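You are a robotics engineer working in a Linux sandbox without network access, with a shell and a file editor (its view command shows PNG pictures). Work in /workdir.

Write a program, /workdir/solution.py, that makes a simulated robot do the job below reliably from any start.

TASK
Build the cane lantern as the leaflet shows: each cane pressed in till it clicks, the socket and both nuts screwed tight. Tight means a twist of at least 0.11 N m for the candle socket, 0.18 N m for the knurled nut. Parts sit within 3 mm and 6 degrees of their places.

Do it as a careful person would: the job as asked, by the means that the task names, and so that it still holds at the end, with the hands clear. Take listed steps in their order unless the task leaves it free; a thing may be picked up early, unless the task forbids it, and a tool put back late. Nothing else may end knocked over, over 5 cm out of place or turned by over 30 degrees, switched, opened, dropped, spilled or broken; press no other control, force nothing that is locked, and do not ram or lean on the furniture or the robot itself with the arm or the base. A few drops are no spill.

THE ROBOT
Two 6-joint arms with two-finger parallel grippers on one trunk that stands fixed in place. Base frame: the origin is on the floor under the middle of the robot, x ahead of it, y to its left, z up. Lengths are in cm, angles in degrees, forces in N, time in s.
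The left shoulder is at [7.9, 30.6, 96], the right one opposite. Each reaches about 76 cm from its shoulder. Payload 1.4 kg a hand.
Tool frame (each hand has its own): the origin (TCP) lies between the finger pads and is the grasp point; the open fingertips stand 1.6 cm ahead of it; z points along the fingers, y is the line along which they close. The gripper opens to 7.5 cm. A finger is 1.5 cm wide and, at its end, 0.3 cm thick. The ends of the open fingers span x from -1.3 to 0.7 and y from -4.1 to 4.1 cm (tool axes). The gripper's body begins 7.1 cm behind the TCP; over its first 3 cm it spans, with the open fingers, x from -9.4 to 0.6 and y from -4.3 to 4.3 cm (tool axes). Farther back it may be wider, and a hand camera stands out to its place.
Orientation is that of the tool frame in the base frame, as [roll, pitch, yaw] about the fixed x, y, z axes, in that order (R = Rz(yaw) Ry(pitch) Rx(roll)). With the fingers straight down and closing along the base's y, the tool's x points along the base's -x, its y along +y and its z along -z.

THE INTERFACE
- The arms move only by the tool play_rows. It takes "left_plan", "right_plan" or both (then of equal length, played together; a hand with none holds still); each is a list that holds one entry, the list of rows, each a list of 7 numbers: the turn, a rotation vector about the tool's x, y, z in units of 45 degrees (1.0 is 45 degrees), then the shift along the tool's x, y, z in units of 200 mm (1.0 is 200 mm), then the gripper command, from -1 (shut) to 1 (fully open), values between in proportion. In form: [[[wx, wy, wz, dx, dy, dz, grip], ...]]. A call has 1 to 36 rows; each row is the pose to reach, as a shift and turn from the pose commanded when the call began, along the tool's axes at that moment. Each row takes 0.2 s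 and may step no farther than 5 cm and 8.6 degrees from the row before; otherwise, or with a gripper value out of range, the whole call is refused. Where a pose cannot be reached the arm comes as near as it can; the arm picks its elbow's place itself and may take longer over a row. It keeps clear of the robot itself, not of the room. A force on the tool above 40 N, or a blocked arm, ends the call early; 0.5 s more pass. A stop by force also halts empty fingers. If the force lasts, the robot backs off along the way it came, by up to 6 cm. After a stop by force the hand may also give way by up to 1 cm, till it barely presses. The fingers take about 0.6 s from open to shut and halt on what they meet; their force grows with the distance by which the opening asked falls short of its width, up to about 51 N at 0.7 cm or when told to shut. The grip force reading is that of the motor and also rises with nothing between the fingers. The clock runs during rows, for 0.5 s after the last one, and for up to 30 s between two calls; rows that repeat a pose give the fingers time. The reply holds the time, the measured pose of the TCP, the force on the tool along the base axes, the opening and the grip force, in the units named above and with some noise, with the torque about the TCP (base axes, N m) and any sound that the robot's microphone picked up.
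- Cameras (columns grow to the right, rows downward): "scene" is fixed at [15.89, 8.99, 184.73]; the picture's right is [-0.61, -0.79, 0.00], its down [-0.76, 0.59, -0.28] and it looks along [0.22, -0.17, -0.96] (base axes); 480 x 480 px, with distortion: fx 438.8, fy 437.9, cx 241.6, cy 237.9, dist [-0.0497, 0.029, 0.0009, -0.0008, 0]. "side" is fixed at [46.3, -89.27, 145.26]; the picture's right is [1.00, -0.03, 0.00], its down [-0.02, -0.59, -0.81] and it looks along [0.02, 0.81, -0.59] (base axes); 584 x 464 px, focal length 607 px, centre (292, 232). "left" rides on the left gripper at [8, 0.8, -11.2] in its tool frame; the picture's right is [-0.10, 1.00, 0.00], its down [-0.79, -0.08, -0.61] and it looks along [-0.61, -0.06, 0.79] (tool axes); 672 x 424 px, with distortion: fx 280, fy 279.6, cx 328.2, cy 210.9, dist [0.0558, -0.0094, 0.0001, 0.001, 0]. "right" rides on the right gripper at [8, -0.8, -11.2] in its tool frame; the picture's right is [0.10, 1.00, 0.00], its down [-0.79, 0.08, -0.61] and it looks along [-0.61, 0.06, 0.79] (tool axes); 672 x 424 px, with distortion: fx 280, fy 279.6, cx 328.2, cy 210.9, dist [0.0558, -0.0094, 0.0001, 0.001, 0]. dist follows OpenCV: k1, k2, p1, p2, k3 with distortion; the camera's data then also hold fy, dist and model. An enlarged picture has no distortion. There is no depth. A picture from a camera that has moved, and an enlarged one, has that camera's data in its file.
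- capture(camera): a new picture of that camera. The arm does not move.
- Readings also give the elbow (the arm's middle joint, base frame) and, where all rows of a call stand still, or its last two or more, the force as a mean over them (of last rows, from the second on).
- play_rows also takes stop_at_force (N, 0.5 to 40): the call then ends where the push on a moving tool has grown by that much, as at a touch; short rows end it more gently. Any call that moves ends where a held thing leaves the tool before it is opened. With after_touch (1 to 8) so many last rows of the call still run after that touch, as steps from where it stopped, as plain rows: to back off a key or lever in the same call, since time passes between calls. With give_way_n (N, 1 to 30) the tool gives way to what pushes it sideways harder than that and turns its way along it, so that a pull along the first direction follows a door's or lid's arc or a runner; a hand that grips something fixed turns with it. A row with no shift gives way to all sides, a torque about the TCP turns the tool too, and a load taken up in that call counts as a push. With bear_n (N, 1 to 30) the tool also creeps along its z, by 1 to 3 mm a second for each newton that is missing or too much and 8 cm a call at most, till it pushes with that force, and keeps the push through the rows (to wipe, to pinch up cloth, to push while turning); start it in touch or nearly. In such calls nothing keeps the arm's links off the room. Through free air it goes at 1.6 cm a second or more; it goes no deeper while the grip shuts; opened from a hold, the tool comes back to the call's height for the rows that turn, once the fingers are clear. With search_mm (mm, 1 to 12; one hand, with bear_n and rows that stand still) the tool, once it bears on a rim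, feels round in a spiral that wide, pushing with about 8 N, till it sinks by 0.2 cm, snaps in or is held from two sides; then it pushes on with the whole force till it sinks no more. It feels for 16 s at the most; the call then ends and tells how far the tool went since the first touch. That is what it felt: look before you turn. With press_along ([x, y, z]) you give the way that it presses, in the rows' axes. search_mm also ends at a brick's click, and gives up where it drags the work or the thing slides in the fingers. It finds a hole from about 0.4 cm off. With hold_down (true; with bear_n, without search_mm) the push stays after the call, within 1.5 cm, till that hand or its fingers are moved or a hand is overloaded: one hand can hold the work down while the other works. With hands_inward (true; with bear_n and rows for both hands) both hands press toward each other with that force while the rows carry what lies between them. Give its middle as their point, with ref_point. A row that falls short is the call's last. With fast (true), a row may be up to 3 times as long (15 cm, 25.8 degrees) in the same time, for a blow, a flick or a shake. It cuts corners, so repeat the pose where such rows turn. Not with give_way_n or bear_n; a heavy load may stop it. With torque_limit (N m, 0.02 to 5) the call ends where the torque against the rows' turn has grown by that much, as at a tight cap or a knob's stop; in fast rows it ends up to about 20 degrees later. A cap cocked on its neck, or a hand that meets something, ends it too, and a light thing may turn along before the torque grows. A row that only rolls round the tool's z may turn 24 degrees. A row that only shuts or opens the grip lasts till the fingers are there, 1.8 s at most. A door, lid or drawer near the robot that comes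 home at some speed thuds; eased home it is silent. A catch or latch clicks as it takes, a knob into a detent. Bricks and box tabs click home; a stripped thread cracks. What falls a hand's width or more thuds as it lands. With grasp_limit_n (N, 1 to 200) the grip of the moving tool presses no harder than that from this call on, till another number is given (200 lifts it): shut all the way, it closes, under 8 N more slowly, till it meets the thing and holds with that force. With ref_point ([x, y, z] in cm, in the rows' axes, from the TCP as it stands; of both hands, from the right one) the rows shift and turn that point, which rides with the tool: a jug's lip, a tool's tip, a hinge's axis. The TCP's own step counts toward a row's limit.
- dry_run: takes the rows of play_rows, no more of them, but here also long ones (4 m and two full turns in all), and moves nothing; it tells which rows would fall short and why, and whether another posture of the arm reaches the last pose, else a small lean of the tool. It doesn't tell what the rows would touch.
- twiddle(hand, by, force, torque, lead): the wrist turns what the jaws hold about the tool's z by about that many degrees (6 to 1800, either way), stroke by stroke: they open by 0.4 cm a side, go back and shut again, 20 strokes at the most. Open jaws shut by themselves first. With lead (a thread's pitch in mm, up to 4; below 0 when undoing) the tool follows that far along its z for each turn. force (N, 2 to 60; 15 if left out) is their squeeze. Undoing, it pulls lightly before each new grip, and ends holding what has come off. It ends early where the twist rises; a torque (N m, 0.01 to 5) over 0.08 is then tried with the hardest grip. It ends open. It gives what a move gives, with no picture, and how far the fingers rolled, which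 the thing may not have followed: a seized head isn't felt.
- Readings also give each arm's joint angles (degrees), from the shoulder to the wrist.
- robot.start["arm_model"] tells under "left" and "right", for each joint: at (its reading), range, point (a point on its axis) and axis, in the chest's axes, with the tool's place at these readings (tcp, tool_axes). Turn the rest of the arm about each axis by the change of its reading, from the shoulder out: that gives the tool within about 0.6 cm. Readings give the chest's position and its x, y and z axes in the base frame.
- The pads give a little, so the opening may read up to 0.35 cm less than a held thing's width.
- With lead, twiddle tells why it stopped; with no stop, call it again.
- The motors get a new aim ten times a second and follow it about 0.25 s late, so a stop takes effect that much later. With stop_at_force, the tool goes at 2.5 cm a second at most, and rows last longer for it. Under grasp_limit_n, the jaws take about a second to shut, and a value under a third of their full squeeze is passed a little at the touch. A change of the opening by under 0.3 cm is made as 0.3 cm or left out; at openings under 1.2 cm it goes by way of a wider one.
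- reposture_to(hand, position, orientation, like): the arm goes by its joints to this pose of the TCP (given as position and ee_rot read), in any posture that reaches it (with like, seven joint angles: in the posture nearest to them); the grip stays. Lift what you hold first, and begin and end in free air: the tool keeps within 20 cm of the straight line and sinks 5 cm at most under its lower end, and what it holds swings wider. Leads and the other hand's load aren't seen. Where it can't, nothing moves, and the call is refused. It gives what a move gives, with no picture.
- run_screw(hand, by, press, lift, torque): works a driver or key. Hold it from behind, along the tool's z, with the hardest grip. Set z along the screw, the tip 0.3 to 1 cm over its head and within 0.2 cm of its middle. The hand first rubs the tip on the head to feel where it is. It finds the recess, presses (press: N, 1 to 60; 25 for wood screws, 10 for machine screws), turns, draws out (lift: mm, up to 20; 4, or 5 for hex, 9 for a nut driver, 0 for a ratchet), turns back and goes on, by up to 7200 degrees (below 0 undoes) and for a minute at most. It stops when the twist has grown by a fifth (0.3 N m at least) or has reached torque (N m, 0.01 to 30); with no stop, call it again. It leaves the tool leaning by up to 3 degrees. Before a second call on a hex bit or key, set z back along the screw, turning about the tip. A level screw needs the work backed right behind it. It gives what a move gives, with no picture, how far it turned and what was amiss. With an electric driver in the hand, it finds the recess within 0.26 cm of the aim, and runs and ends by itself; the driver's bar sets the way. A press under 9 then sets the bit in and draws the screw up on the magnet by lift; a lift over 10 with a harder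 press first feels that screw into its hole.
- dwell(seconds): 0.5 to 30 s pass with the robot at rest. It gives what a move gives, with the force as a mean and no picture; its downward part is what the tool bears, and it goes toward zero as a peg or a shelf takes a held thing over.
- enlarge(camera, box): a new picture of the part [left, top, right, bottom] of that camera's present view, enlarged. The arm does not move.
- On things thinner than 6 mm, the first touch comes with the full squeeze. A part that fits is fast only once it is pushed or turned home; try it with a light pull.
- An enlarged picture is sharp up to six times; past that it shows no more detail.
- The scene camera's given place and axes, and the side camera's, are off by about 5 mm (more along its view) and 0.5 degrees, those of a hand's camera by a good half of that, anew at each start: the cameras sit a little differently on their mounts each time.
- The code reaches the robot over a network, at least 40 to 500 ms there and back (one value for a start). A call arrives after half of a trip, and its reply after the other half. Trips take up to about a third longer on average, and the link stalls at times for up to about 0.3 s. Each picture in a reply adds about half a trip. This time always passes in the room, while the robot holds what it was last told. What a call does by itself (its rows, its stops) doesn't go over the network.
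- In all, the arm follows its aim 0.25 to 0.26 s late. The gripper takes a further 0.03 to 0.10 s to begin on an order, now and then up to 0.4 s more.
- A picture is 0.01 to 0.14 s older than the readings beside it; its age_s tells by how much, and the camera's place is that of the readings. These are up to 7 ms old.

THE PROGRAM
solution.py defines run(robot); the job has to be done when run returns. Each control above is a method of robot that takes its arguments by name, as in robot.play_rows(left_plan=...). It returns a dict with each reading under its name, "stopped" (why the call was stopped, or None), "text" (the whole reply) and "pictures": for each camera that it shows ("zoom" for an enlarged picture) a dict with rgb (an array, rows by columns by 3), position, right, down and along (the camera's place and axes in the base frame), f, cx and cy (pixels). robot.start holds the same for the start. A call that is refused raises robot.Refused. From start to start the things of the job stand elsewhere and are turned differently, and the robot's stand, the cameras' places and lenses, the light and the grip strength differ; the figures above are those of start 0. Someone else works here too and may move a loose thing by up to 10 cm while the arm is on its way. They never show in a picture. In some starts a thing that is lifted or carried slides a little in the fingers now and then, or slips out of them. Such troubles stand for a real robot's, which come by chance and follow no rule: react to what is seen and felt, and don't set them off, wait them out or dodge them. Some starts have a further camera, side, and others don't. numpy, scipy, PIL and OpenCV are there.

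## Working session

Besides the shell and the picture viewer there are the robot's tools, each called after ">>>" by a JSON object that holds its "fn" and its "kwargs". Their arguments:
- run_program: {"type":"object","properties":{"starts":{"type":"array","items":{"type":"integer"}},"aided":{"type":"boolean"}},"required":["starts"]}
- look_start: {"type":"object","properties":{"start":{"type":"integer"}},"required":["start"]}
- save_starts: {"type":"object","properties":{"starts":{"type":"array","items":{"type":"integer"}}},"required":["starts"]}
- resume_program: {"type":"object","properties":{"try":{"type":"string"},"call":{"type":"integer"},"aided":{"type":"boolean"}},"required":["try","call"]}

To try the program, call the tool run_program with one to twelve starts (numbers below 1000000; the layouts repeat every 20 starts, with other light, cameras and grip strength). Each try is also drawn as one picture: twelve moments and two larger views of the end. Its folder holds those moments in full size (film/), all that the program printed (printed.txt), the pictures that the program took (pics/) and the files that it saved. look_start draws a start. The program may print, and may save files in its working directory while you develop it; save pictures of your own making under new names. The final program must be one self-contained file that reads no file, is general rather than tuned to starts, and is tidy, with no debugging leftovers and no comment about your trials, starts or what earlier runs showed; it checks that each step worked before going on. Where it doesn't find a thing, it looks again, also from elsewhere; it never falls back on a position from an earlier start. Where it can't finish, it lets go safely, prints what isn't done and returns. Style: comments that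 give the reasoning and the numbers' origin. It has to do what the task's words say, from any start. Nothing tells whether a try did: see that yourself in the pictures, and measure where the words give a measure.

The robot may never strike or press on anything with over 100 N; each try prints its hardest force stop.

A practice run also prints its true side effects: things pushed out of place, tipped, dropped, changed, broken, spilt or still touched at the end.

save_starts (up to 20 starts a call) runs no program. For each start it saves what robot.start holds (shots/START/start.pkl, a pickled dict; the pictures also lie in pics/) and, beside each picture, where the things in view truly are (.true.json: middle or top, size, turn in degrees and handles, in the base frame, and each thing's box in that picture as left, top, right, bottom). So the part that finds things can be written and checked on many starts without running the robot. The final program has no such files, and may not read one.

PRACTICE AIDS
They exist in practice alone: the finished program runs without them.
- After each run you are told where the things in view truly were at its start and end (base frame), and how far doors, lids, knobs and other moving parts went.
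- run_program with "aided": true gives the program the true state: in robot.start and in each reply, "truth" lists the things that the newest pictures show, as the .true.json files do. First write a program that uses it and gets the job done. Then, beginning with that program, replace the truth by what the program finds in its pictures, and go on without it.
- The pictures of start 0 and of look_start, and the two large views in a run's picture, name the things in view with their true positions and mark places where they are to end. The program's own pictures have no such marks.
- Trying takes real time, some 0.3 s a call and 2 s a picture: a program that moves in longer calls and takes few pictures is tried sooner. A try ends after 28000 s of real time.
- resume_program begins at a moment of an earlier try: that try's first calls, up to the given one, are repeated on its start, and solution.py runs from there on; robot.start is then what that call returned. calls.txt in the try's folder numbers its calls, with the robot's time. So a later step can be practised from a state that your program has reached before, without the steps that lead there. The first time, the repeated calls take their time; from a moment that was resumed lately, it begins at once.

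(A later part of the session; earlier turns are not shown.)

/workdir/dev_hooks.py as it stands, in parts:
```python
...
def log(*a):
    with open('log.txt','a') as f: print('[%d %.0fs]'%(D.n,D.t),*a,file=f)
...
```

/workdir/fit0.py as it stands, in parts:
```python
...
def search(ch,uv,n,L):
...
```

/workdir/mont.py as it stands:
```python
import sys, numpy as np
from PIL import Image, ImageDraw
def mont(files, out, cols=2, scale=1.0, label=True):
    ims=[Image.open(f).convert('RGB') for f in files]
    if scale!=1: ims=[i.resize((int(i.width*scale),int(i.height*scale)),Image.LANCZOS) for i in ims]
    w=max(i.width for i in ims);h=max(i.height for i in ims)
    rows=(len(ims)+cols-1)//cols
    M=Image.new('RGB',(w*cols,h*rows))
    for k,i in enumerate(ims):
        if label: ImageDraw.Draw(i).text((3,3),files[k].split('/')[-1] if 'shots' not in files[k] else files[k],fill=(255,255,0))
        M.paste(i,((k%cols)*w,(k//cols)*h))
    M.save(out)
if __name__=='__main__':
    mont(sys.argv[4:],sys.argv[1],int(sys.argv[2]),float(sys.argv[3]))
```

```bash
cd /workdir && awk '/STEP 3/,/GAVE/' runs/031_start36/log.txt | cut -c1-200 | head -30; cd runs/031_start36; ls f0149* f016[3-9]* f017*; python3 ../../mont.py ../../tmp/m.png 2 0.7 f0149_74.jpg $(ls f016[3-9]* f017* | head -3)
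```

```text
[162 307s] === STEP 3 tightening the socket
[162 307s] approach> right socket [ 45.82 -10.    79.27] heading 68 lean 20
[165 316s]    fit f0165_75.jpg r7.8 sup 0.96 n 407 step [-0.24 -0.18 -0.05  0.05  0.1  -0.25]
[165 316s]   spot foot [45.91 -9.98 73.83] yaw 45.3 tilt 0.1 TRUE [44.8, -9.9] z[74.0, 84.0] yaw -134.0 tilt 0
[167 319s]   steer z 80.27 miss [ 0.01  0.05  0.06 -0.14 -0.26  0.19]
[168 320s]   steer z 79.27 miss [ 0.06  0.08  0.07  0.08 -0.24 -0.07]
[169 322s]   steer z 78.67 miss [-0.04  0.05 -0.   -0.11  0.06 -0.01]
[170 323s]   steer z 78.27 miss [ 0.1   0.04 -0.   -0.11  0.06 -0.01]
[171 325s]   grip (0, 30) width 2.6
[172 328s]   turn z 77.90 0-68 7 lag 0.3 off [-0.28 -0.32 -0.18] M 0.05
[173 333s]   turn z 77.86 68-135 7 lag 0.6 off [-1.01  0.01 -0.23] M 0.07
[174 335s]   steer z 77.86 miss [ 0.01 -0.05  0.04  0.15 -0.14  0.07]
[175 336s]   grip (4.2,) width 4.17
[176 336s]    fit f0176_76.jpg r7.8 sup 0.96 n 397 step [ 0.15 -0.03 -0.04 -0.03  0.28  0.14]
[176 336s]   spot foot [46.03 -9.89 73.84] yaw 45.5 tilt 0.3 TRUE [44.9, -9.9] z[74.0, 84.0] yaw -135.0 tilt 0
[177 342s]   turn z 79.08 134-0  lag 0.0 off [0.22 0.4  0.35] M 0.02
[178 344s]   steer z 78.24 miss [ 0.41  0.5   0.49  1.19 -1.05  0.15]
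[179 346s]   grip (0, 30) width 0.0
[179 346s] recover> SETBACK Setback('the fingers missed the socket') [('right', 'socket', 0.0, None), ('left', None, 7.5, None)] attempt><lambda>>tighten>
[180 348s]   grip (4.2,) width 4.14
[181 350s] approach> right socket [ 45.9  -10.21  79.22] heading 68 lean 20
[184 356s]    fit f0184_77.jpg r7.8 sup 0.91 n 418 step [-0.11  0.11 -0.05  0.04  0.13 -0.09]
[184 356s]   spot foot [45.88 -9.89 73.83] yaw 45.4 tilt 0.1 TRUE [44.8, -9.9] z[74.0, 84.0] yaw -135.0 tilt 0
[186 360s]   steer z 80.22 miss [ 0.08 -0.02  0.06  0.08 -0.26  0.09]
[187 361s]   steer z 79.22 miss [ 0.11  0.02  0.06  0.08 -0.25  0.09]
[188 362s]   steer z 78.62 miss [ 0.16  0.02  0.03  0.07 -0.24  0.09]
[189 363s]   steer z 78.22 miss [ 0.12 -0.04  0.1   0.07 -0.24 -0.01]
[190 366s]   grip (0, 30) width 0.0
[190 366s] recover> SETBACK Setback('the fingers missed the socket') [('right', 'socket', 0.0, None), ('left', None, 7.5, None)] attempt><lambda>>tighten>
[191 368s]   grip (4.2,) width 4.14
f0149_74.jpg
f0165_75.jpg
f0176_76.jpg
```

View /workdir/tmp/m.png

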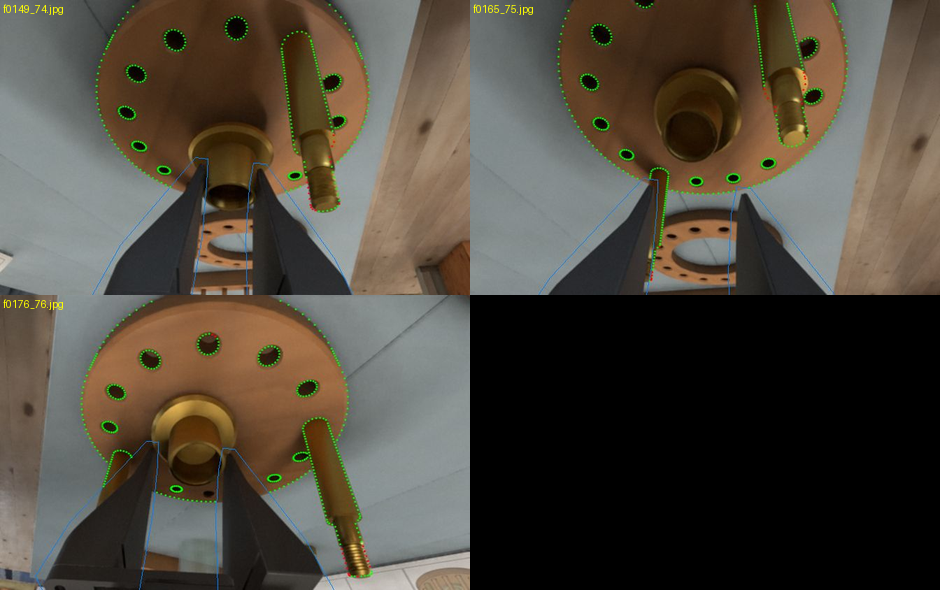

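```bash
cd /workdir && for s in 21 22 23 24 25 26 27 28 29 34 36 38; do echo "== $s $(grep -m1 'lower_into> .* socket' runs/031_start$s/log.txt | cut -d' ' -f4,9-) :" $(grep -E " sink " runs/031_start$s/log.txt | awk '{print $4,$5}' | sed 's/socket/s/;s/candle/c/'); done; grep -E "look_in_hand socket" runs/031_start*/log.txt | sed 's/runs.031_start//;s/log.txt//;s/look_in_hand socket//' | cut -c1-170 | awk '!s[substr($0,1,2)]++'
```

```text
== 21 left 78.9 ] heading 30 lean 20 : s 0.78 s 0.80 s 0.79 s 0.79 s 0.85 s 0.78 s 0.35 c 0.16
== 22 right heading -263 lean 20 : s 0.79 s 0.86 s 0.85 s 0.81 s 0.87 s 0.82 s 0.82 s 0.83 s 0.35 c 0.25
== 23 right 78.57] heading -247 lean 0 : s 0.73 s 0.55 c -0.05
== 24 right heading -247 lean 20 : s 0.76 s 0.77 s 0.79 s 0.81 s 0.79 s 0.80 s 0.36 c 0.05
== 25 left  78.82] heading 8 lean 20 : s 0.37 c 0.07
== 26 right 78.84] heading -262 lean 20 : s 0.79 s 0.82 s 0.36 c 1.83 c 0.10
== 27 left 78.88] heading 23 lean 20 : s 0.83 s 0.30 c 0.09
== 28 right heading 67 lean 20 : s 0.38 c 0.08
== 29 right heading 30 lean 20 : s 0.80 s 0.38 c 0.08
== 34 right heading 30 lean 20 : s 0.35 c 1.69 c 0.16
== 36 right  78.69] heading 68 lean 20 : s 0.84 s 0.69
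== 38 right -3.61 78.76] heading -248 lean 20 : s 0.81 s 0.83 s 0.40 c 0.09
21/:[110 223s]    sup 1.00 [47.37 -2.31 81.04] yaw 90.1 tilt 0.6 pinch [ 0.07 -0.02  1.55] mid -0.01 TRUE [47.6, -2.7] z[80.9, 83.9] yaw -73.0 tilt 0
22/:[135 272s]    sup 1.00 [52.66 -4.22 77.56] yaw 75.3 tilt 0.6 pinch [ 0.28 -0.02  1.67] mid -0.01 TRUE [51.9, -5.9] z[77.5, 80.6] yaw 37.0 tilt 1
23/:[136 269s]    sup 1.00 [45.06 -6.57 77.16] yaw 97.3 tilt 0.3 pinch [-0.08  0.03  1.43] mid 0.02 TRUE [45.8, -6.6] z[77.4, 80.5] yaw -50.0 tilt 0
24/:[106 205s]    sup 1.00 [42.79  5.22 80.57] yaw 112.6 tilt 0.4 pinch [0.1  0.02 1.68] mid 0.01 TRUE [44.1, 3.8] z[80.7, 83.7] yaw 65.0 tilt 0
25/:[134 274s]    sup 0.93 [42.22  1.34 81.28] yaw 45.0 tilt 0.2 pinch [-0.01  0.01  1.48] mid 0.00 TRUE [43.0, 1.1] z[81.3, 84.3] yaw -31.0 tilt 0
26/:[123 275s]    sup 0.96 [51.6  -2.65 77.56] yaw 60.1 tilt 0.3 pinch [0.17 0.01 1.54] mid 0.01 TRUE [51.0, -3.1] z[77.4, 80.5] yaw -26.0 tilt 0
27/:[73 152s]    sup 0.96 [38.35 17.21 75.73] yaw 14.9 tilt 0.4 pinch [-0.11 -0.02  1.48] mid -0.01 TRUE [37.6, 17.3] z[75.7, 78.7] yaw -67.0 tilt 0
28/:[110 238s]    sup 0.97 [48.56 -9.05 81.25] yaw 14.8 tilt 0.4 pinch [0.22 0.02 1.68] mid 0.01 TRUE [49.2, -8.3] z[81.5, 84.5] yaw 149.0 tilt 0
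29/:[110 231s]    sup 0.91 [48.63 -9.12 81.25] yaw 22.6 tilt 0.4 pinch [ 0.17 -0.02  1.46] mid -0.01 TRUE [48.8, -8.2] z[81.4, 84.4] yaw -12.0 tilt 0
34/:[110 243s]    sup 0.96 [54.13 -9.02 81.51] yaw 52.3 tilt 0.3 pinch [-0.09 -0.03  1.58] mid -0.02 TRUE [53.2, -10.1] z[81.5, 84.6] yaw 151.0 tilt 1
36/:[124 246s]    sup 0.98 [54.86 -9.87 80.84] yaw 67.7 tilt 0.6 pinch [0.19 0.03 1.68] mid 0.01 TRUE [53.8, -10.2] z[81.1, 84.1] yaw -82.0 tilt 0
38/:[102 202s]    sup 1.00 [ 53.7  -18.06  77.1 ] yaw 89.6 tilt 0.2 pinch [ 0.09 -0.    1.56] mid -0.00 TRUE [53.7, -18.4] z[77.3, 80.4] yaw -52.0 tilt 1
```

```bash
cd /workdir && awk '/STEP 2/,/STEP 3/' runs/031_start22/log.txt | grep -vE "fit f|approach" | cut -c1-150 | sed -n 8,62p
```

```text
[129 259s]   grip (0, 30) width 2.85
[130 261s] lower_into> right socket [40.52 -4.93 78.95] heading -263 lean 20
[132 266s]   spot foot [40.45 -4.25 74.09] yaw -104.9 tilt 0.1 TRUE [39.8, -5.4] z[74.0, 84.0] yaw -107.0 tilt 0
[135 272s]   look_in_hand socket sup 1.00 [52.66 -4.22 77.56] yaw 75.3 tilt 0.6 pinch [ 0.28 -0.02  1.67] mid -0.01 TRUE [51.9, -5.9] z[77.5, 80.6] ya
[137 275s]   spot foot [39.93 -4.2  74.18] yaw -105.1 tilt 0.1 TRUE [39.2, -5.4] z[74.0, 84.0] yaw -107.0 tilt 0
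[138 276s]   steer z 78.13 miss [ 0.1  -0.33 -0.62 -0.25  0.37  0.03]
[139 278s]   steer z 77.83 miss [-0.04 -0.13 -0.27 -0.26  0.47  0.17]
[140 278s]   spot foot [39.91 -4.21 74.18] yaw -105.0 tilt 0.1 TRUE [39.2, -5.4] z[74.0, 84.0] yaw -107.0 tilt 0
[141 279s]   steer z 77.38 miss [-0.06  0.03  0.03 -0.    0.1   0.15]
[142 280s]   steer z 77.04 miss [-0.04  0.01  0.21  0.1   0.02  0.12]
[143 281s]   steer z 76.70 miss [ 0.09  0.13  0.41  0.33 -0.34  0.2 ]
[144 282s]   press 3 z 77.01 miss [-0.16 -0.06 -0.22  0.01  0.02 -0.08] F [-0.2, 0.0, 1.5]
[145 284s]   press 5 z 76.69 miss [-0.16 -0.09  0.08 -0.09  0.01 -0.09] F [1.8, 0.3, 3.9]
[145 284s]   sink socket 0.79
[146 285s]   steer z 76.77 miss [-0.14 -0.02  0.05  0.01  0.02 -0.08]
[150 292s]   look_in_hand socket sup 0.96 [51.7  -4.34 77.26] yaw 75.3 tilt 0.4 pinch [ 0.28 -0.02  1.65] mid -0.02 TRUE [51.0, -5.8] z[77.2, 80.3] ya
[152 295s]   spot foot [39.9  -4.22 74.18] yaw -105.0 tilt 0.1 TRUE [39.2, -5.4] z[74.0, 84.0] yaw -107.0 tilt 0
[153 296s]   steer z 78.13 miss [-0.04  0.04 -0.19  0.04  0.26  0.21]
[154 297s]   steer z 77.83 miss [-0.01  0.    0.02  0.04  0.16  0.18]
[155 297s]   spot foot [39.9  -4.28 74.15] yaw -105.0 tilt 0.1 TRUE [39.2, -5.4] z[74.0, 84.0] yaw -107.0 tilt 0
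[156 298s]   steer z 77.35 miss [-0.07  0.   -0.    0.06  0.23  0.21]
[157 299s]   steer z 77.01 miss [-0.01  0.    0.07 -0.11 -0.04 -0.09]
[158 300s]   steer z 76.67 miss [-0.01 -0.02  0.15 -0.09 -0.13 -0.22]
[159 301s]   steer z 76.33 miss [-0.01 -0.02  0.49 -0.09 -0.13 -0.22]
[160 303s]   press 3 z 76.72 miss [ 0.02 -0.11  0.1  -0.09 -0.14 -0.22] F [-0.6, -0.2, 4.3]
[161 305s]   press 5 z 76.72 miss [-0.03 -0.09  0.09 -0.2  -0.05 -0.19] F [-1.1, -1.4, 5.4]
[161 305s]   sink socket 0.86
[162 306s]   steer z 76.81 miss [ 0.03 -0.07  0.03 -0.09 -0.14 -0.22]
[166 312s]   look_in_hand socket sup 0.96 [51.93 -4.33 77.46] yaw 75.4 tilt 0.5 pinch [ 0.28 -0.02  1.65] mid -0.02 TRUE [51.2, -5.7] z[77.4, 80.4] ya
[168 316s]   spot foot [39.88 -4.22 74.18] yaw -105.0 tilt 0.1 TRUE [39.2, -5.4] z[74.0, 84.0] yaw -107.0 tilt 0
[169 317s]   steer z 78.13 miss [ 0.06 -0.11 -0.09  0.29  0.    0.05]
[170 318s]   steer z 77.83 miss [-0.04 -0.2  -0.16 -0.32  0.15  0.09]
[171 318s]   spot foot [39.89 -4.22 74.16] yaw -105.1 tilt 0.1 TRUE [39.2, -5.4] z[74.0, 84.0] yaw -107.0 tilt 0
[172 319s]   steer z 77.36 miss [-0.07 -0.02 -0.08 -0.18  0.06  0.27]
[173 320s]   steer z 77.02 miss [ 0.04  0.06  0.1  -0.06 -0.1  -0.09]
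[174 321s]   steer z 76.68 miss [ 0.08  0.11  0.15  0.04 -0.09 -0.08]
[175 322s]   steer z 76.34 miss [ 0.09  0.1   0.49  0.04 -0.09 -0.08]
[176 324s]   press 3 z 76.73 miss [ 0.08  0.07  0.09  0.04 -0.09 -0.08] F [2.2, -0.4, 3.6]
[177 326s]   press 5 z 76.72 miss [ 0.08  0.06  0.09 -0.06 -0.1  -0.09] F [0.3, 0.5, 4.6]
[177 326s]   sink socket 0.85
[178 327s]   steer z 76.81 miss [ 0.11  0.12  0.07  0.15 -0.18 -0.11]
[182 333s]   look_in_hand socket sup 0.98 [51.83 -4.2  77.25] yaw 75.3 tilt 0.4 pinch [ 0.32 -0.02  1.72] mid -0.02 TRUE [51.1, -5.7] z[77.2, 80.2] ya
[184 337s]   spot foot [39.9  -4.26 74.18] yaw -105.0 tilt 0.1 TRUE [39.2, -5.4] z[74.0, 84.0] yaw -107.0 tilt 0
[185 338s]   steer z 78.13 miss [-0.06 -0.08 -0.19  0.13  0.27  0.07]
[186 339s]   steer z 77.83 miss [0.01 0.   0.1  0.14 0.18 0.04]
[187 339s]   spot foot [39.9  -4.22 74.18] yaw -105.1 tilt 0.1 TRUE [39.2, -5.4] z[74.0, 84.0] yaw -107.0 tilt 0
[188 340s]   steer z 77.38 miss [ 0.06  0.09  0.04  0.18  0.13 -0.06]
[189 341s]   steer z 77.38 miss [-0.1   0.   -0.15 -0.1   0.02 -0.01]
[190 342s]   steer z 77.38 miss [-0.04 -0.09 -0.17 -0.1   0.02 -0.11]
[191 343s]   steer z 77.38 miss [-0.08 -0.06 -0.17 -0.1   0.01 -0.01]
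[192 344s]   steer z 77.38 miss [-0.06 -0.09 -0.17 -0.11  0.11 -0.07]
[193 345s]   steer z 77.04 miss [-0.08 -0.05  0.16 -0.11  0.11  0.03]
[194 346s]   steer z 76.70 miss [ 0.03  0.02  0.29  0.   -0.07 -0.03]
[195 347s]   steer z 76.36 miss [ 0.08  0.05  0.48  0.   -0.07 -0.03]
[196 349s]   press 3 z 76.74 miss [ 0.1   0.01  0.07 -0.   -0.08  0.07] F [-1.3, -0.9, 1.6]
```

```bash
cd /workdir && cat > t31.py <<'E'
import re,sys,glob,numpy as np
np.set_printoptions(precision=2,suppress=True)
OFF=((0, 0), (0, 0), (0.2, 0), (-0.2, 0), (0, 0.15), (0, -0.15), (0.4, 0), (-0.4, 0))
for f in sorted(glob.glob('runs/031_*/log.txt')):
    L=open(f).read().split('\n');out=[];on=False
    for i,l in enumerate(L):
        if 'lower_into>' in l: on='socket' in l;h=np.radians(float(re.search(r'heading (\S+)',l)[1]));k=0;R=np.array([[np.cos(h),np.sin(h)],[-np.sin(h),np.cos(h)]])
        if on and ' sink ' in l:
            j=i-1
            while 'steer' not in L[j]: j-=1
            m=lambda j:R@np.array(re.search(r'miss \[(.*?)\]',L[j])[1].split()[:2],float)+OFF[k]
            z=float(l.split()[-1]);out.append(('IN' if z<.6 else '')+'(%.2f,%.2f)'%tuple(m(j-1))+('->(%.2f,%.2f)'%tuple(m(i-1)) if z<.6 else ''));k+=1
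    print(f[14:16],*out)
E
python3 t31.py
```

```text
21 (0.01,-0.06) (0.05,-0.18) (0.31,-0.23) (-0.22,-0.05) (0.05,0.01) (-0.02,-0.05) IN(0.34,0.06)->(0.31,0.07)Traceback (most recent call last):
  File "/workdir/t31.py", line 7, in <module>
    if 'lower_into>' in l: on='socket' in l;h=np.radians(float(re.search(r'heading (\S+)',l)[1]));k=0;R=np.array([[np.cos(h),np.sin(h)],[-np.sin(h),np.cos(h)]])
                                                               ~~~~~~~~~~~~~~~~~~~~~~~~~~~~~^^^
TypeError: 'NoneType' object is not subscriptable
```

```bash
cd /workdir && sed -i "s/if 'lower_into>' in l:/if '] lower_into> ' in l:/" t31.py && python3 t31.py
```

```text
21 (0.01,-0.06) (0.05,-0.18) (0.31,-0.23) (-0.22,-0.05) (0.05,0.01) (-0.02,-0.05) IN(0.34,0.06)->(0.31,0.07)
22 (0.01,0.04) (-0.02,0.01) (0.30,-0.09) (-0.18,-0.03) (0.03,0.08) (0.02,-0.27) (0.49,-0.16) (-0.47,-0.01) IN(0.10,-0.02)->(0.07,0.07)
23 (0.00,-0.08) IN(0.14,-0.04)->(0.15,-0.01)
24 (0.06,0.01) (-0.01,-0.08) (0.24,-0.04) (-0.19,-0.10) (-0.05,0.14) (-0.01,-0.14) IN(0.36,0.04)->(0.35,0.03)
25 IN(0.05,0.03)->(0.08,0.05)
26 (-0.06,0.12) (-0.02,-0.07) IN(0.22,-0.06)->(0.12,0.11)
27 (0.00,0.00) IN(0.12,-0.04)->(0.15,-0.03)
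28 IN(0.06,-0.02)->(0.08,-0.03)
29 (-0.04,0.00) IN(0.09,0.02)->(0.09,0.02)
34 IN(0.01,-0.03)->(0.02,0.06)
36 (-0.05,0.10) (0.20,-0.11)
38 (-0.13,-0.06) (0.01,0.10) IN(0.20,-0.04)->(0.19,0.07)
```

```bash
cd /workdir && sed -i "s/on='socket' in l/on=sys.argv[2] in l/; s#runs/031_\*/log.txt'#runs/%s_*/log.txt'%sys.argv[1]#; s/z<.6/z<float(sys.argv[3])/g" t31.py && python3 t31.py 031 candle 0.6; grep -E "lower_into> .*candle" runs/031_*/log.txt | sed 's/.*start//;s/.log.*lower_into>//;s/\[.*\]//' | tr '\n' ';'; echo; grep -hE "lower_into> |  press (9|13) " runs/027_*/log.txt | cut -c1-120 | head -30
```

```text
21 IN(0.06,0.05)->(-0.02,0.07)
22 IN(0.05,0.01)->(0.10,-0.03)
23 IN(0.09,0.05)->(0.07,0.08)
24 IN(0.04,0.01)->(0.05,-0.03)
25 IN(0.09,0.01)->(0.05,0.01)
26 (-0.05,0.05) IN(0.04,0.06)->(-0.11,-0.04)
27 IN(0.07,0.04)->(0.01,0.01)
28 IN(0.08,0.05)->(0.13,0.04)
29 IN(0.16,0.01)->(0.17,0.01)
34 (-0.03,-0.04) IN(0.10,0.00)->(0.13,0.07)
36
38 IN(0.03,0.06)->(-0.00,0.06)
21 right candle  heading 44 lean 10;22 right candle  heading 15 lean 0;23 right candle  heading 60 lean 0;24 left candle  heading -59 lean 0;25 right candle  heading 36 lean 10;26 right candle  heading 52 lean 10;27 right candle  heading 38 lean 10;28 right candle  heading 44 lean 0;29 right candle  heading 45 lean 0;34 right candle  heading 44 lean 0;38 right candle  heading 36 lean 20;
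[722 1261s] lower_into> left cane 13 [40.66 11.12 82.8 ] heading -5 lean 20
[743 1292s]   press 9 z 74.62 miss [-0.06  0.09  0.19  0.09 -0.06  0.07] F [-0.7, 0.7, 11.1]
[744 1294s]   press 13 z 74.62 miss [-0.13  0.11  0.1   0.21  0.14 -0.  ] F [0.5, 0.7, 12.8]
[759 1320s] lower_into> left ring [43.33 10.24 83.6 ] heading -34 lean 20
```

```bash
cd /workdir && sed -n '130,138p' runs/031_start22/calls.txt | cut -c1-200; grep -hE "spot foot" runs/031_start22/log.txt | awk '{print $1,$(NF-7),$(NF-6),$(NF-2)}' | uniq -f1 | head; for s in 21 23 24 25 26 27 28 29 34 36 38; do echo $s $(grep -hE "spot foot.*TRUE" runs/031_start$s/log.txt | sed 's/\(\[[0-9]*\).*TRUE/\1/;s/z\[.*yaw//;s/tilt.*//' | awk '{gsub(/[\[\],]/,"");if(NR==1||($2-x)^2+($3-y)^2>.06||($4-w)^2>9){printf "%s:(%s %s %s) ",$1,$2,$3,$4};x=$2;y=$3;w=$4}'); done
```

```text
130 261.3 s play_rows
131 266.3 s play_rows
132 266.4 s enlarge
133 269.6 s play_rows
134 271.8 s play_rows
135 271.9 s enlarge
136 275.1 s play_rows
137 275.2 s enlarge
138 276.5 s play_rows
[70 [53.2, 1.5] 5.0
[132 [39.8, -5.4] -107.0
[137 [39.2, -5.4] -107.0
[325 [39.2, -5.5] -107.0
[336 [39.2, -5.4] -107.0
[368 [39.2, -5.3] -107.0
[390 [39.2, -5.4] -107.0
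[447 [39.1, -5.4] -107.0
21 71:(51.3 -3.6 -24.0) 107:(38.8 0.4 29.0)
23 71:(50.3 -11.6 -107.0) 133:(36.7 5.3 0.0)
24 66:(50.5 5.4 34.0) 103:(37.6 -4.7 -1.0)
25 70:(52.9 0.9 -93.0) 131:(40.4 -7.8 -157.0) 249:(40.2 -8.0 -174.0)
26 59:(60.4 -16.3 -175.0) 120:(39.0 9.0 135.0)
27 57:(63.1 -4.2 -84.0) 118:(39.9 2.8 -89.0)
28 71:(47.6 -6.7 90.0) 107:(40.0 -8.5 47.0)
29 71:(49.0 -5.1 -78.0) 107:(39.8 -8.6 -133.0)
34 71:(53.4 -9.3 103.0) 107:(44.3 -10.1 43.0)
36 69:(55.5 -14.1 -94.0) 121:(44.8 -9.9 -134.0)
38 62:(48.0 4.0 -83.0) 99:(44.7 -3.4 -92.0)
```

```bash
cd /workdir && awk '/STEP 3/,/STEP 4/' runs/031_start25/log.txt | grep -E "turn|spot|stopped" | cut -c1-130 | tail -22; for s in 21 22 23 24 26 27 28 29 34 38; do echo $s $(awk '/STEP 3/,/STEP 4/' runs/031_start$s/log.txt | grep -E " turn .* (7|12) lag" | tail -9 | awk '{print $6"/"$7":"$NF}'); done
```

```text
[219 446s]   turn z 78.98 104-0  lag 0.2 off [ 0.   -0.05  0.28] M -0.08
[222 452s]   turn z 77.91 0-22 7 lag 0.9 off [-0.02  0.19 -0.17] M 0.13
[223 454s]   turn z 77.83 22-45 7 lag 0.7 off [-0.02  0.21 -0.25] M 0.11
[224 456s]   turn z 77.84 45-68 7 lag 0.7 off [-0.13  0.14 -0.23] M 0.06
[225 458s]   turn z 77.79 68-90 7 lag 0.5 off [-0.16  0.13 -0.28] M 0.09
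[226 459s]   turn z 77.84 90-105 7 lag 0.7 off [-0.07  0.17 -0.23] M 0.11
[229 463s]   spot foot [39.08 -7.95 74.03] yaw 23.1 tilt 0.3 TRUE [40.2, -7.9] z[74.0, 84.0] yaw -157.0 tilt 0
[230 467s]   turn z 78.97 104-0  lag -0.0 off [-0.07  0.07  0.29] M -0.01
[233 473s]   turn z 77.56 0-22 7 lag 0.7 off [ 0.03  0.2  -0.22] M 0.04
[234 474s]   turn z 77.52 22-45 7 lag 0.4 off [-0.03  0.22 -0.26] M 0.06
[235 476s]   turn z 77.50 45-68 7 lag 0.3 off [-0.05  0.18 -0.27] M 0.06
[236 478s]   turn z 77.50 68-90 7 lag 0.5 off [-0.05  0.22 -0.28] M 0.05
[237 480s]   turn z 77.49 90-105 7 lag 0.5 off [ 0.02  0.28 -0.29] M 0.06
[240 483s]   spot foot [39.1  -7.89 74.02] yaw 23.2 tilt 0.3 TRUE [40.2, -7.9] z[74.0, 84.0] yaw -157.0 tilt 0
[241 488s]   turn z 78.88 105-0  lag -0.0 off [-0.02  0.02  0.25] M -0.02
[244 494s]   turn z 77.78 0-22 7 lag 0.7 off [-0.1   0.07 -0.23] M 0.06
[245 496s]   turn z 77.77 22-45 7 lag 1.5 off [-0.07  0.13 -0.24] M 0.14
[246 499s]   turn z 77.82 45-68 7 lag 2.3 off [-0.05  0.15 -0.19] M 0.39
[249 502s]   spot foot [39.17 -7.89 74.02] yaw 6.2 tilt 0.2 TRUE [40.2, -8.0] z[74.0, 84.0] yaw -174.0 tilt 0
[250 505s]   turn z 78.80 48-0  lag 0.0 off [-0.03  0.12  0.19] M 0.01
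[253 510s]   turn z 77.85 0-2 12 lag 1.5 off [-0.16  0.1  -0.31] M 0.21
[254 512s]   turn z 77.84 2-4 12 lag 2.6 off [-0.15  0.08 -0.32] M 0.41
21 45-68/7:0.05 68-90/7:0.08 90-112/7:0.06 0-22/7:0.09 22-45/7:0.08 45-68/7:0.17 0-2/12:0.17 2-4/12:0.24 4-6/12:0.31
22 90-98/7:0.09 0-22/7:0.05 22-45/7:0.06 45-68/7:0.22 0-2/12:0.13 2-4/12:0.23 4-6/12:0.26 6-8/12:0.23 8-10/12:0.41
23 45-68/7:0.14 68-90/7:0.09 90-105/7:0.10 0-22/7:0.17 0-2/12:0.18 2-4/12:0.22 4-6/12:0.18 6-8/12:0.23 8-10/12:0.37
24 90-112/7:0.08 0-22/7:0.06 22-45/7:0.11 45-68/7:0.20 0-2/12:-0.01 2-4/12:0.06 4-6/12:0.17 6-8/12:0.17 8-10/12:0.34
26 22-45/7:0.04 45-68/7:0.03 68-90/7:0.03 90-112/7:0.05 112-135/7:0.15 0-2/12:0.19 2-4/12:0.24 4-6/12:0.18 6-8/12:0.37
27 90-105/7:0.06 0-22/7:0.18 0-2/12:0.14 2-4/12:0.19 4-6/12:0.18 6-8/12:0.22 8-10/12:0.24 10-12/12:0.27 12-14/12:0.44
28 10-12/12:0.15 12-14/12:0.18 14-16/12:0.21 16-18/12:0.19 18-20/12:0.23 20-22/12:0.19 22-24/12:0.22 24-26/12:0.28 26-28/12:0.48
29 0-22/7:0.20 0-2/12:0.20 2-4/12:0.09 4-6/12:0.17 6-8/12:0.19 8-10/12:0.18 10-12/12:0.20 12-14/12:0.22 14-16/12:0.36
34 22-45/7:0.07 45-68/7:0.00 68-90/7:0.04 90-98/7:-0.03 0-22/7:0.08 22-45/7:0.03 45-68/7:0.16 0-2/12:0.20 2-4/12:0.29
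38 45-68/7:0.07 68-90/7:0.04 90-112/7:0.12 112-135/7:0.06 0-22/7:0.07 22-45/7:0.17 0-2/12:0.24 2-4/12:0.22 4-6/12:0.38
```

```bash
cd /workdir && for s in 23 38; do awk '/STEP 5/,/GAVE/' runs/031_start$s/log.txt | grep -v steer | cut -c1-330 | head -16; done; for s in 22 34; do awk '/STEP 5/,/GAVE/' runs/031_start$s/log.txt | cut -c1-150 | head -7; done
```

```text
[346 622s] === STEP 5 the glass
[348 626s]    fit f0348_97.jpg r2.8 sup 0.88 n 159 step [-0.05  0.36 -0.29 -0.21 -0.06  0.  ]
[348 626s]   spot glass [ 47.82 -29.94  73.58] yaw 0.0 tilt 0.2 TRUE [48.3, -30.0] z[74.0, 81.6] yaw 99.0 tilt 0
[348 626s] approach> right glass [ 47.82 -29.94  80.87] heading 0 lean 0
[351 633s]    fit f0351_98.jpg r2.8 sup 0.99 n 159 step [ 0.14 -0.2  -0.28 -0.31  0.06  0.  ]
[351 633s]   spot glass [ 47.97 -30.14  73.59] yaw 0.0 tilt 0.3 TRUE [48.3, -30.0] z[74.0, 81.6] yaw 99.0 tilt 0
[357 642s]   grip (0, 15) width 5.48
[358 644s] lower_into> right glass [36.05  5.29 82.67] heading 37 lean 0
[360 650s]    fit f0360_99.jpg r7.8 sup 0.92 n 346 step [-0.03 -0.11  0.01 -0.05 -0.02  0.18]
[360 650s]   spot foot [36.08  5.4  73.88] yaw 179.5 tilt 0.1 TRUE [36.6, 5.3] z[74.0, 84.0] yaw 0.0 tilt 0
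[363 656s]    fit f0363_100.jpg r2.8 sup 0.75 n 115 step [ 0.15 -0.05  0.32 -0.11 -1.6  -0.  ]
[363 656s]    fit f0363_101.jpg r2.8 sup 0.65 n 118 step [-0.4   0.12  0.79 -0.02  2.08 -0.03]
[363 656s]   look_in_hand glass sup 0.75 [42.12 -9.48 76.84] yaw 36.8 tilt 2.0 pinch [ 0.   -0.03  1.71] mid -0.00 TRUE [42.5, -9.6] z[76.9, 84.7] yaw 138.0 tilt 1
[365 661s]    play_rows {'right hand out of reach, approached as far as the arm can': 'row 1 (row 1: joint 4 at its end (1 is at the shoulder); short by 0.6 cm and 0.0 degrees)'}
[365 661s] recover> SETBACK Setback('a move was cut short') [('right', 'glass', 5.48, None), ('left', None, 4.62, None)] attempt><lambda>>fit>lower_into>line_up>travel>move>run_rows>
[366 662s]   grip (0,) width 5.48
[282 531s] === STEP 5 the glass
[285 544s]    fit f0285_85.jpg r2.8 sup 0.97 n 159 step [-0.2   0.24 -0.51 -0.06  0.08 -0.03]
[285 544s]   spot glass [68.42  2.21 73.44] yaw -0.0 tilt 0.1 TRUE [68.3, 1.9] z[74.0, 81.6] yaw 155.0 tilt 0
[287 549s]    fit f0287_86.jpg r2.8 sup 0.94 n 133 step [ 0.24 -0.12 -0.37 -0.05  0.12  0.01]
[287 549s]   spot glass [68.66  2.09 73.58] yaw -0.0 tilt 0.1 TRUE [68.3, 1.9] z[74.0, 81.6] yaw 155.0 tilt 0
[287 549s] approach> left glass [67.95  2.39 80.84] heading -23 lean 50
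[290 557s]    fit f0290_87.jpg r2.8 sup 0.95 n 117 step [-0.24 -0.11 -0.48 -0.08  0.1   0.01]
[290 557s]   spot glass [68.41  1.99 73.47] yaw -0.0 tilt 0.1 TRUE [68.3, 1.9] z[74.0, 81.6] yaw 155.0 tilt 0
[296 566s]   grip (0, 15) width 5.58
[300 579s]    fit f0300_88.jpg r2.8 sup 0.90 n 111 step [ 0.09 -0.04 -0.11 -0.02 -1.1   0.06]
[300 579s]    fit f0300_89.jpg r2.8 sup 0.90 n 111 step [ 0.1  -0.05 -0.11 -0.03 -1.23  0.08]
[300 579s]   look_in_hand glass sup 0.90 [41.04 49.52 76.02] yaw 14.9 tilt 1.3 pinch [ 0.27 -0.04  1.27] mid -0.02 TRUE [41.0, 49.6] z[76.3, 83.9] yaw 170.0 tilt 0
[308 588s]   grip (7.5,) width 7.49
[311 594s]    fit f0311_90.jpg r2.8 sup 0.96 n 159 step [-0.15  0.18 -0.15  0.08  0.   -0.  ]
[311 594s]   spot glass [41.06 49.68 73.8 ] yaw 14.9 tilt 0.1 TRUE [41.2, 49.7] z[74.0, 81.6] yaw 170.0 tilt 0
[311 594s] approach> left glass [40.91 49.6  81.03] heading 30 lean 10
[470 794s] === STEP 5 the glass
[472 798s]    fit f0472_130.jpg r2.8 sup 0.95 n 159 step [ 0.91  0.68 -0.46 -0.06  0.02 -0.03]
[472 798s]   spot glass [ 79.01 -23.43  73.68] yaw -0.0 tilt 0.1 TRUE [77.6, -25.2] z[74.0, 81.6] yaw 21.0 tilt 0
[472 798s] recover> SETBACK Lost('the glass is not where it was') [('right', None, 3.76, None), ('left', None, 4.26, None)] attempt><lambda>>fit>fetch
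[482 804s]   scene_views
[483 804s]   TRUTH foot [39.1, -5.4] z74.0 y-107.0 t0; candle [39.1, -5.4] z77.2 y-122.0 t0; glass [77.6, -25.2] z74.0 y21.0 t0; ring [38.2, 21.6] z74
[483 804s]   found {'ring': (np.float64(38.4), np.float64(22.8), 0), 'nut 1': (np.float64(56.2), np.float64(18.2), 0), 'nut 2': (np.float64(33.4), np.
[317 641s] === STEP 5 the glass
[319 646s]    fit f0319_93.jpg r2.8 sup 0.89 n 159 step [ 0.43  0.57 -0.63 -0.07 -0.02 -0.08]
[319 646s]   spot glass [74.01 -3.97 73.48] yaw -0.1 tilt 0.1 TRUE [73.1, -5.5] z[74.0, 81.6] yaw -49.0 tilt 0
[321 650s]    fit f0321_94.jpg r2.8 sup 0.94 n 159 step [ 0.12  0.19 -0.5  -0.1  -0.03  0.  ]
[321 650s]   spot glass [74.12 -3.77 73.61] yaw -0.1 tilt 0.1 TRUE [73.1, -5.5] z[74.0, 81.6] yaw -49.0 tilt 0
[321 650s] recover> SETBACK Setback('the glass cannot be got at') [('right', None, 3.78, None), ('left', None, 7.49, None)] attempt><lambda>>fit>fetch
[321 650s] recover> SETBACK Lost('the glass is not where it was') [('right', None, 3.78, None), ('left', None, 7.49, None)] attempt><lambda>>fit>fetch
```

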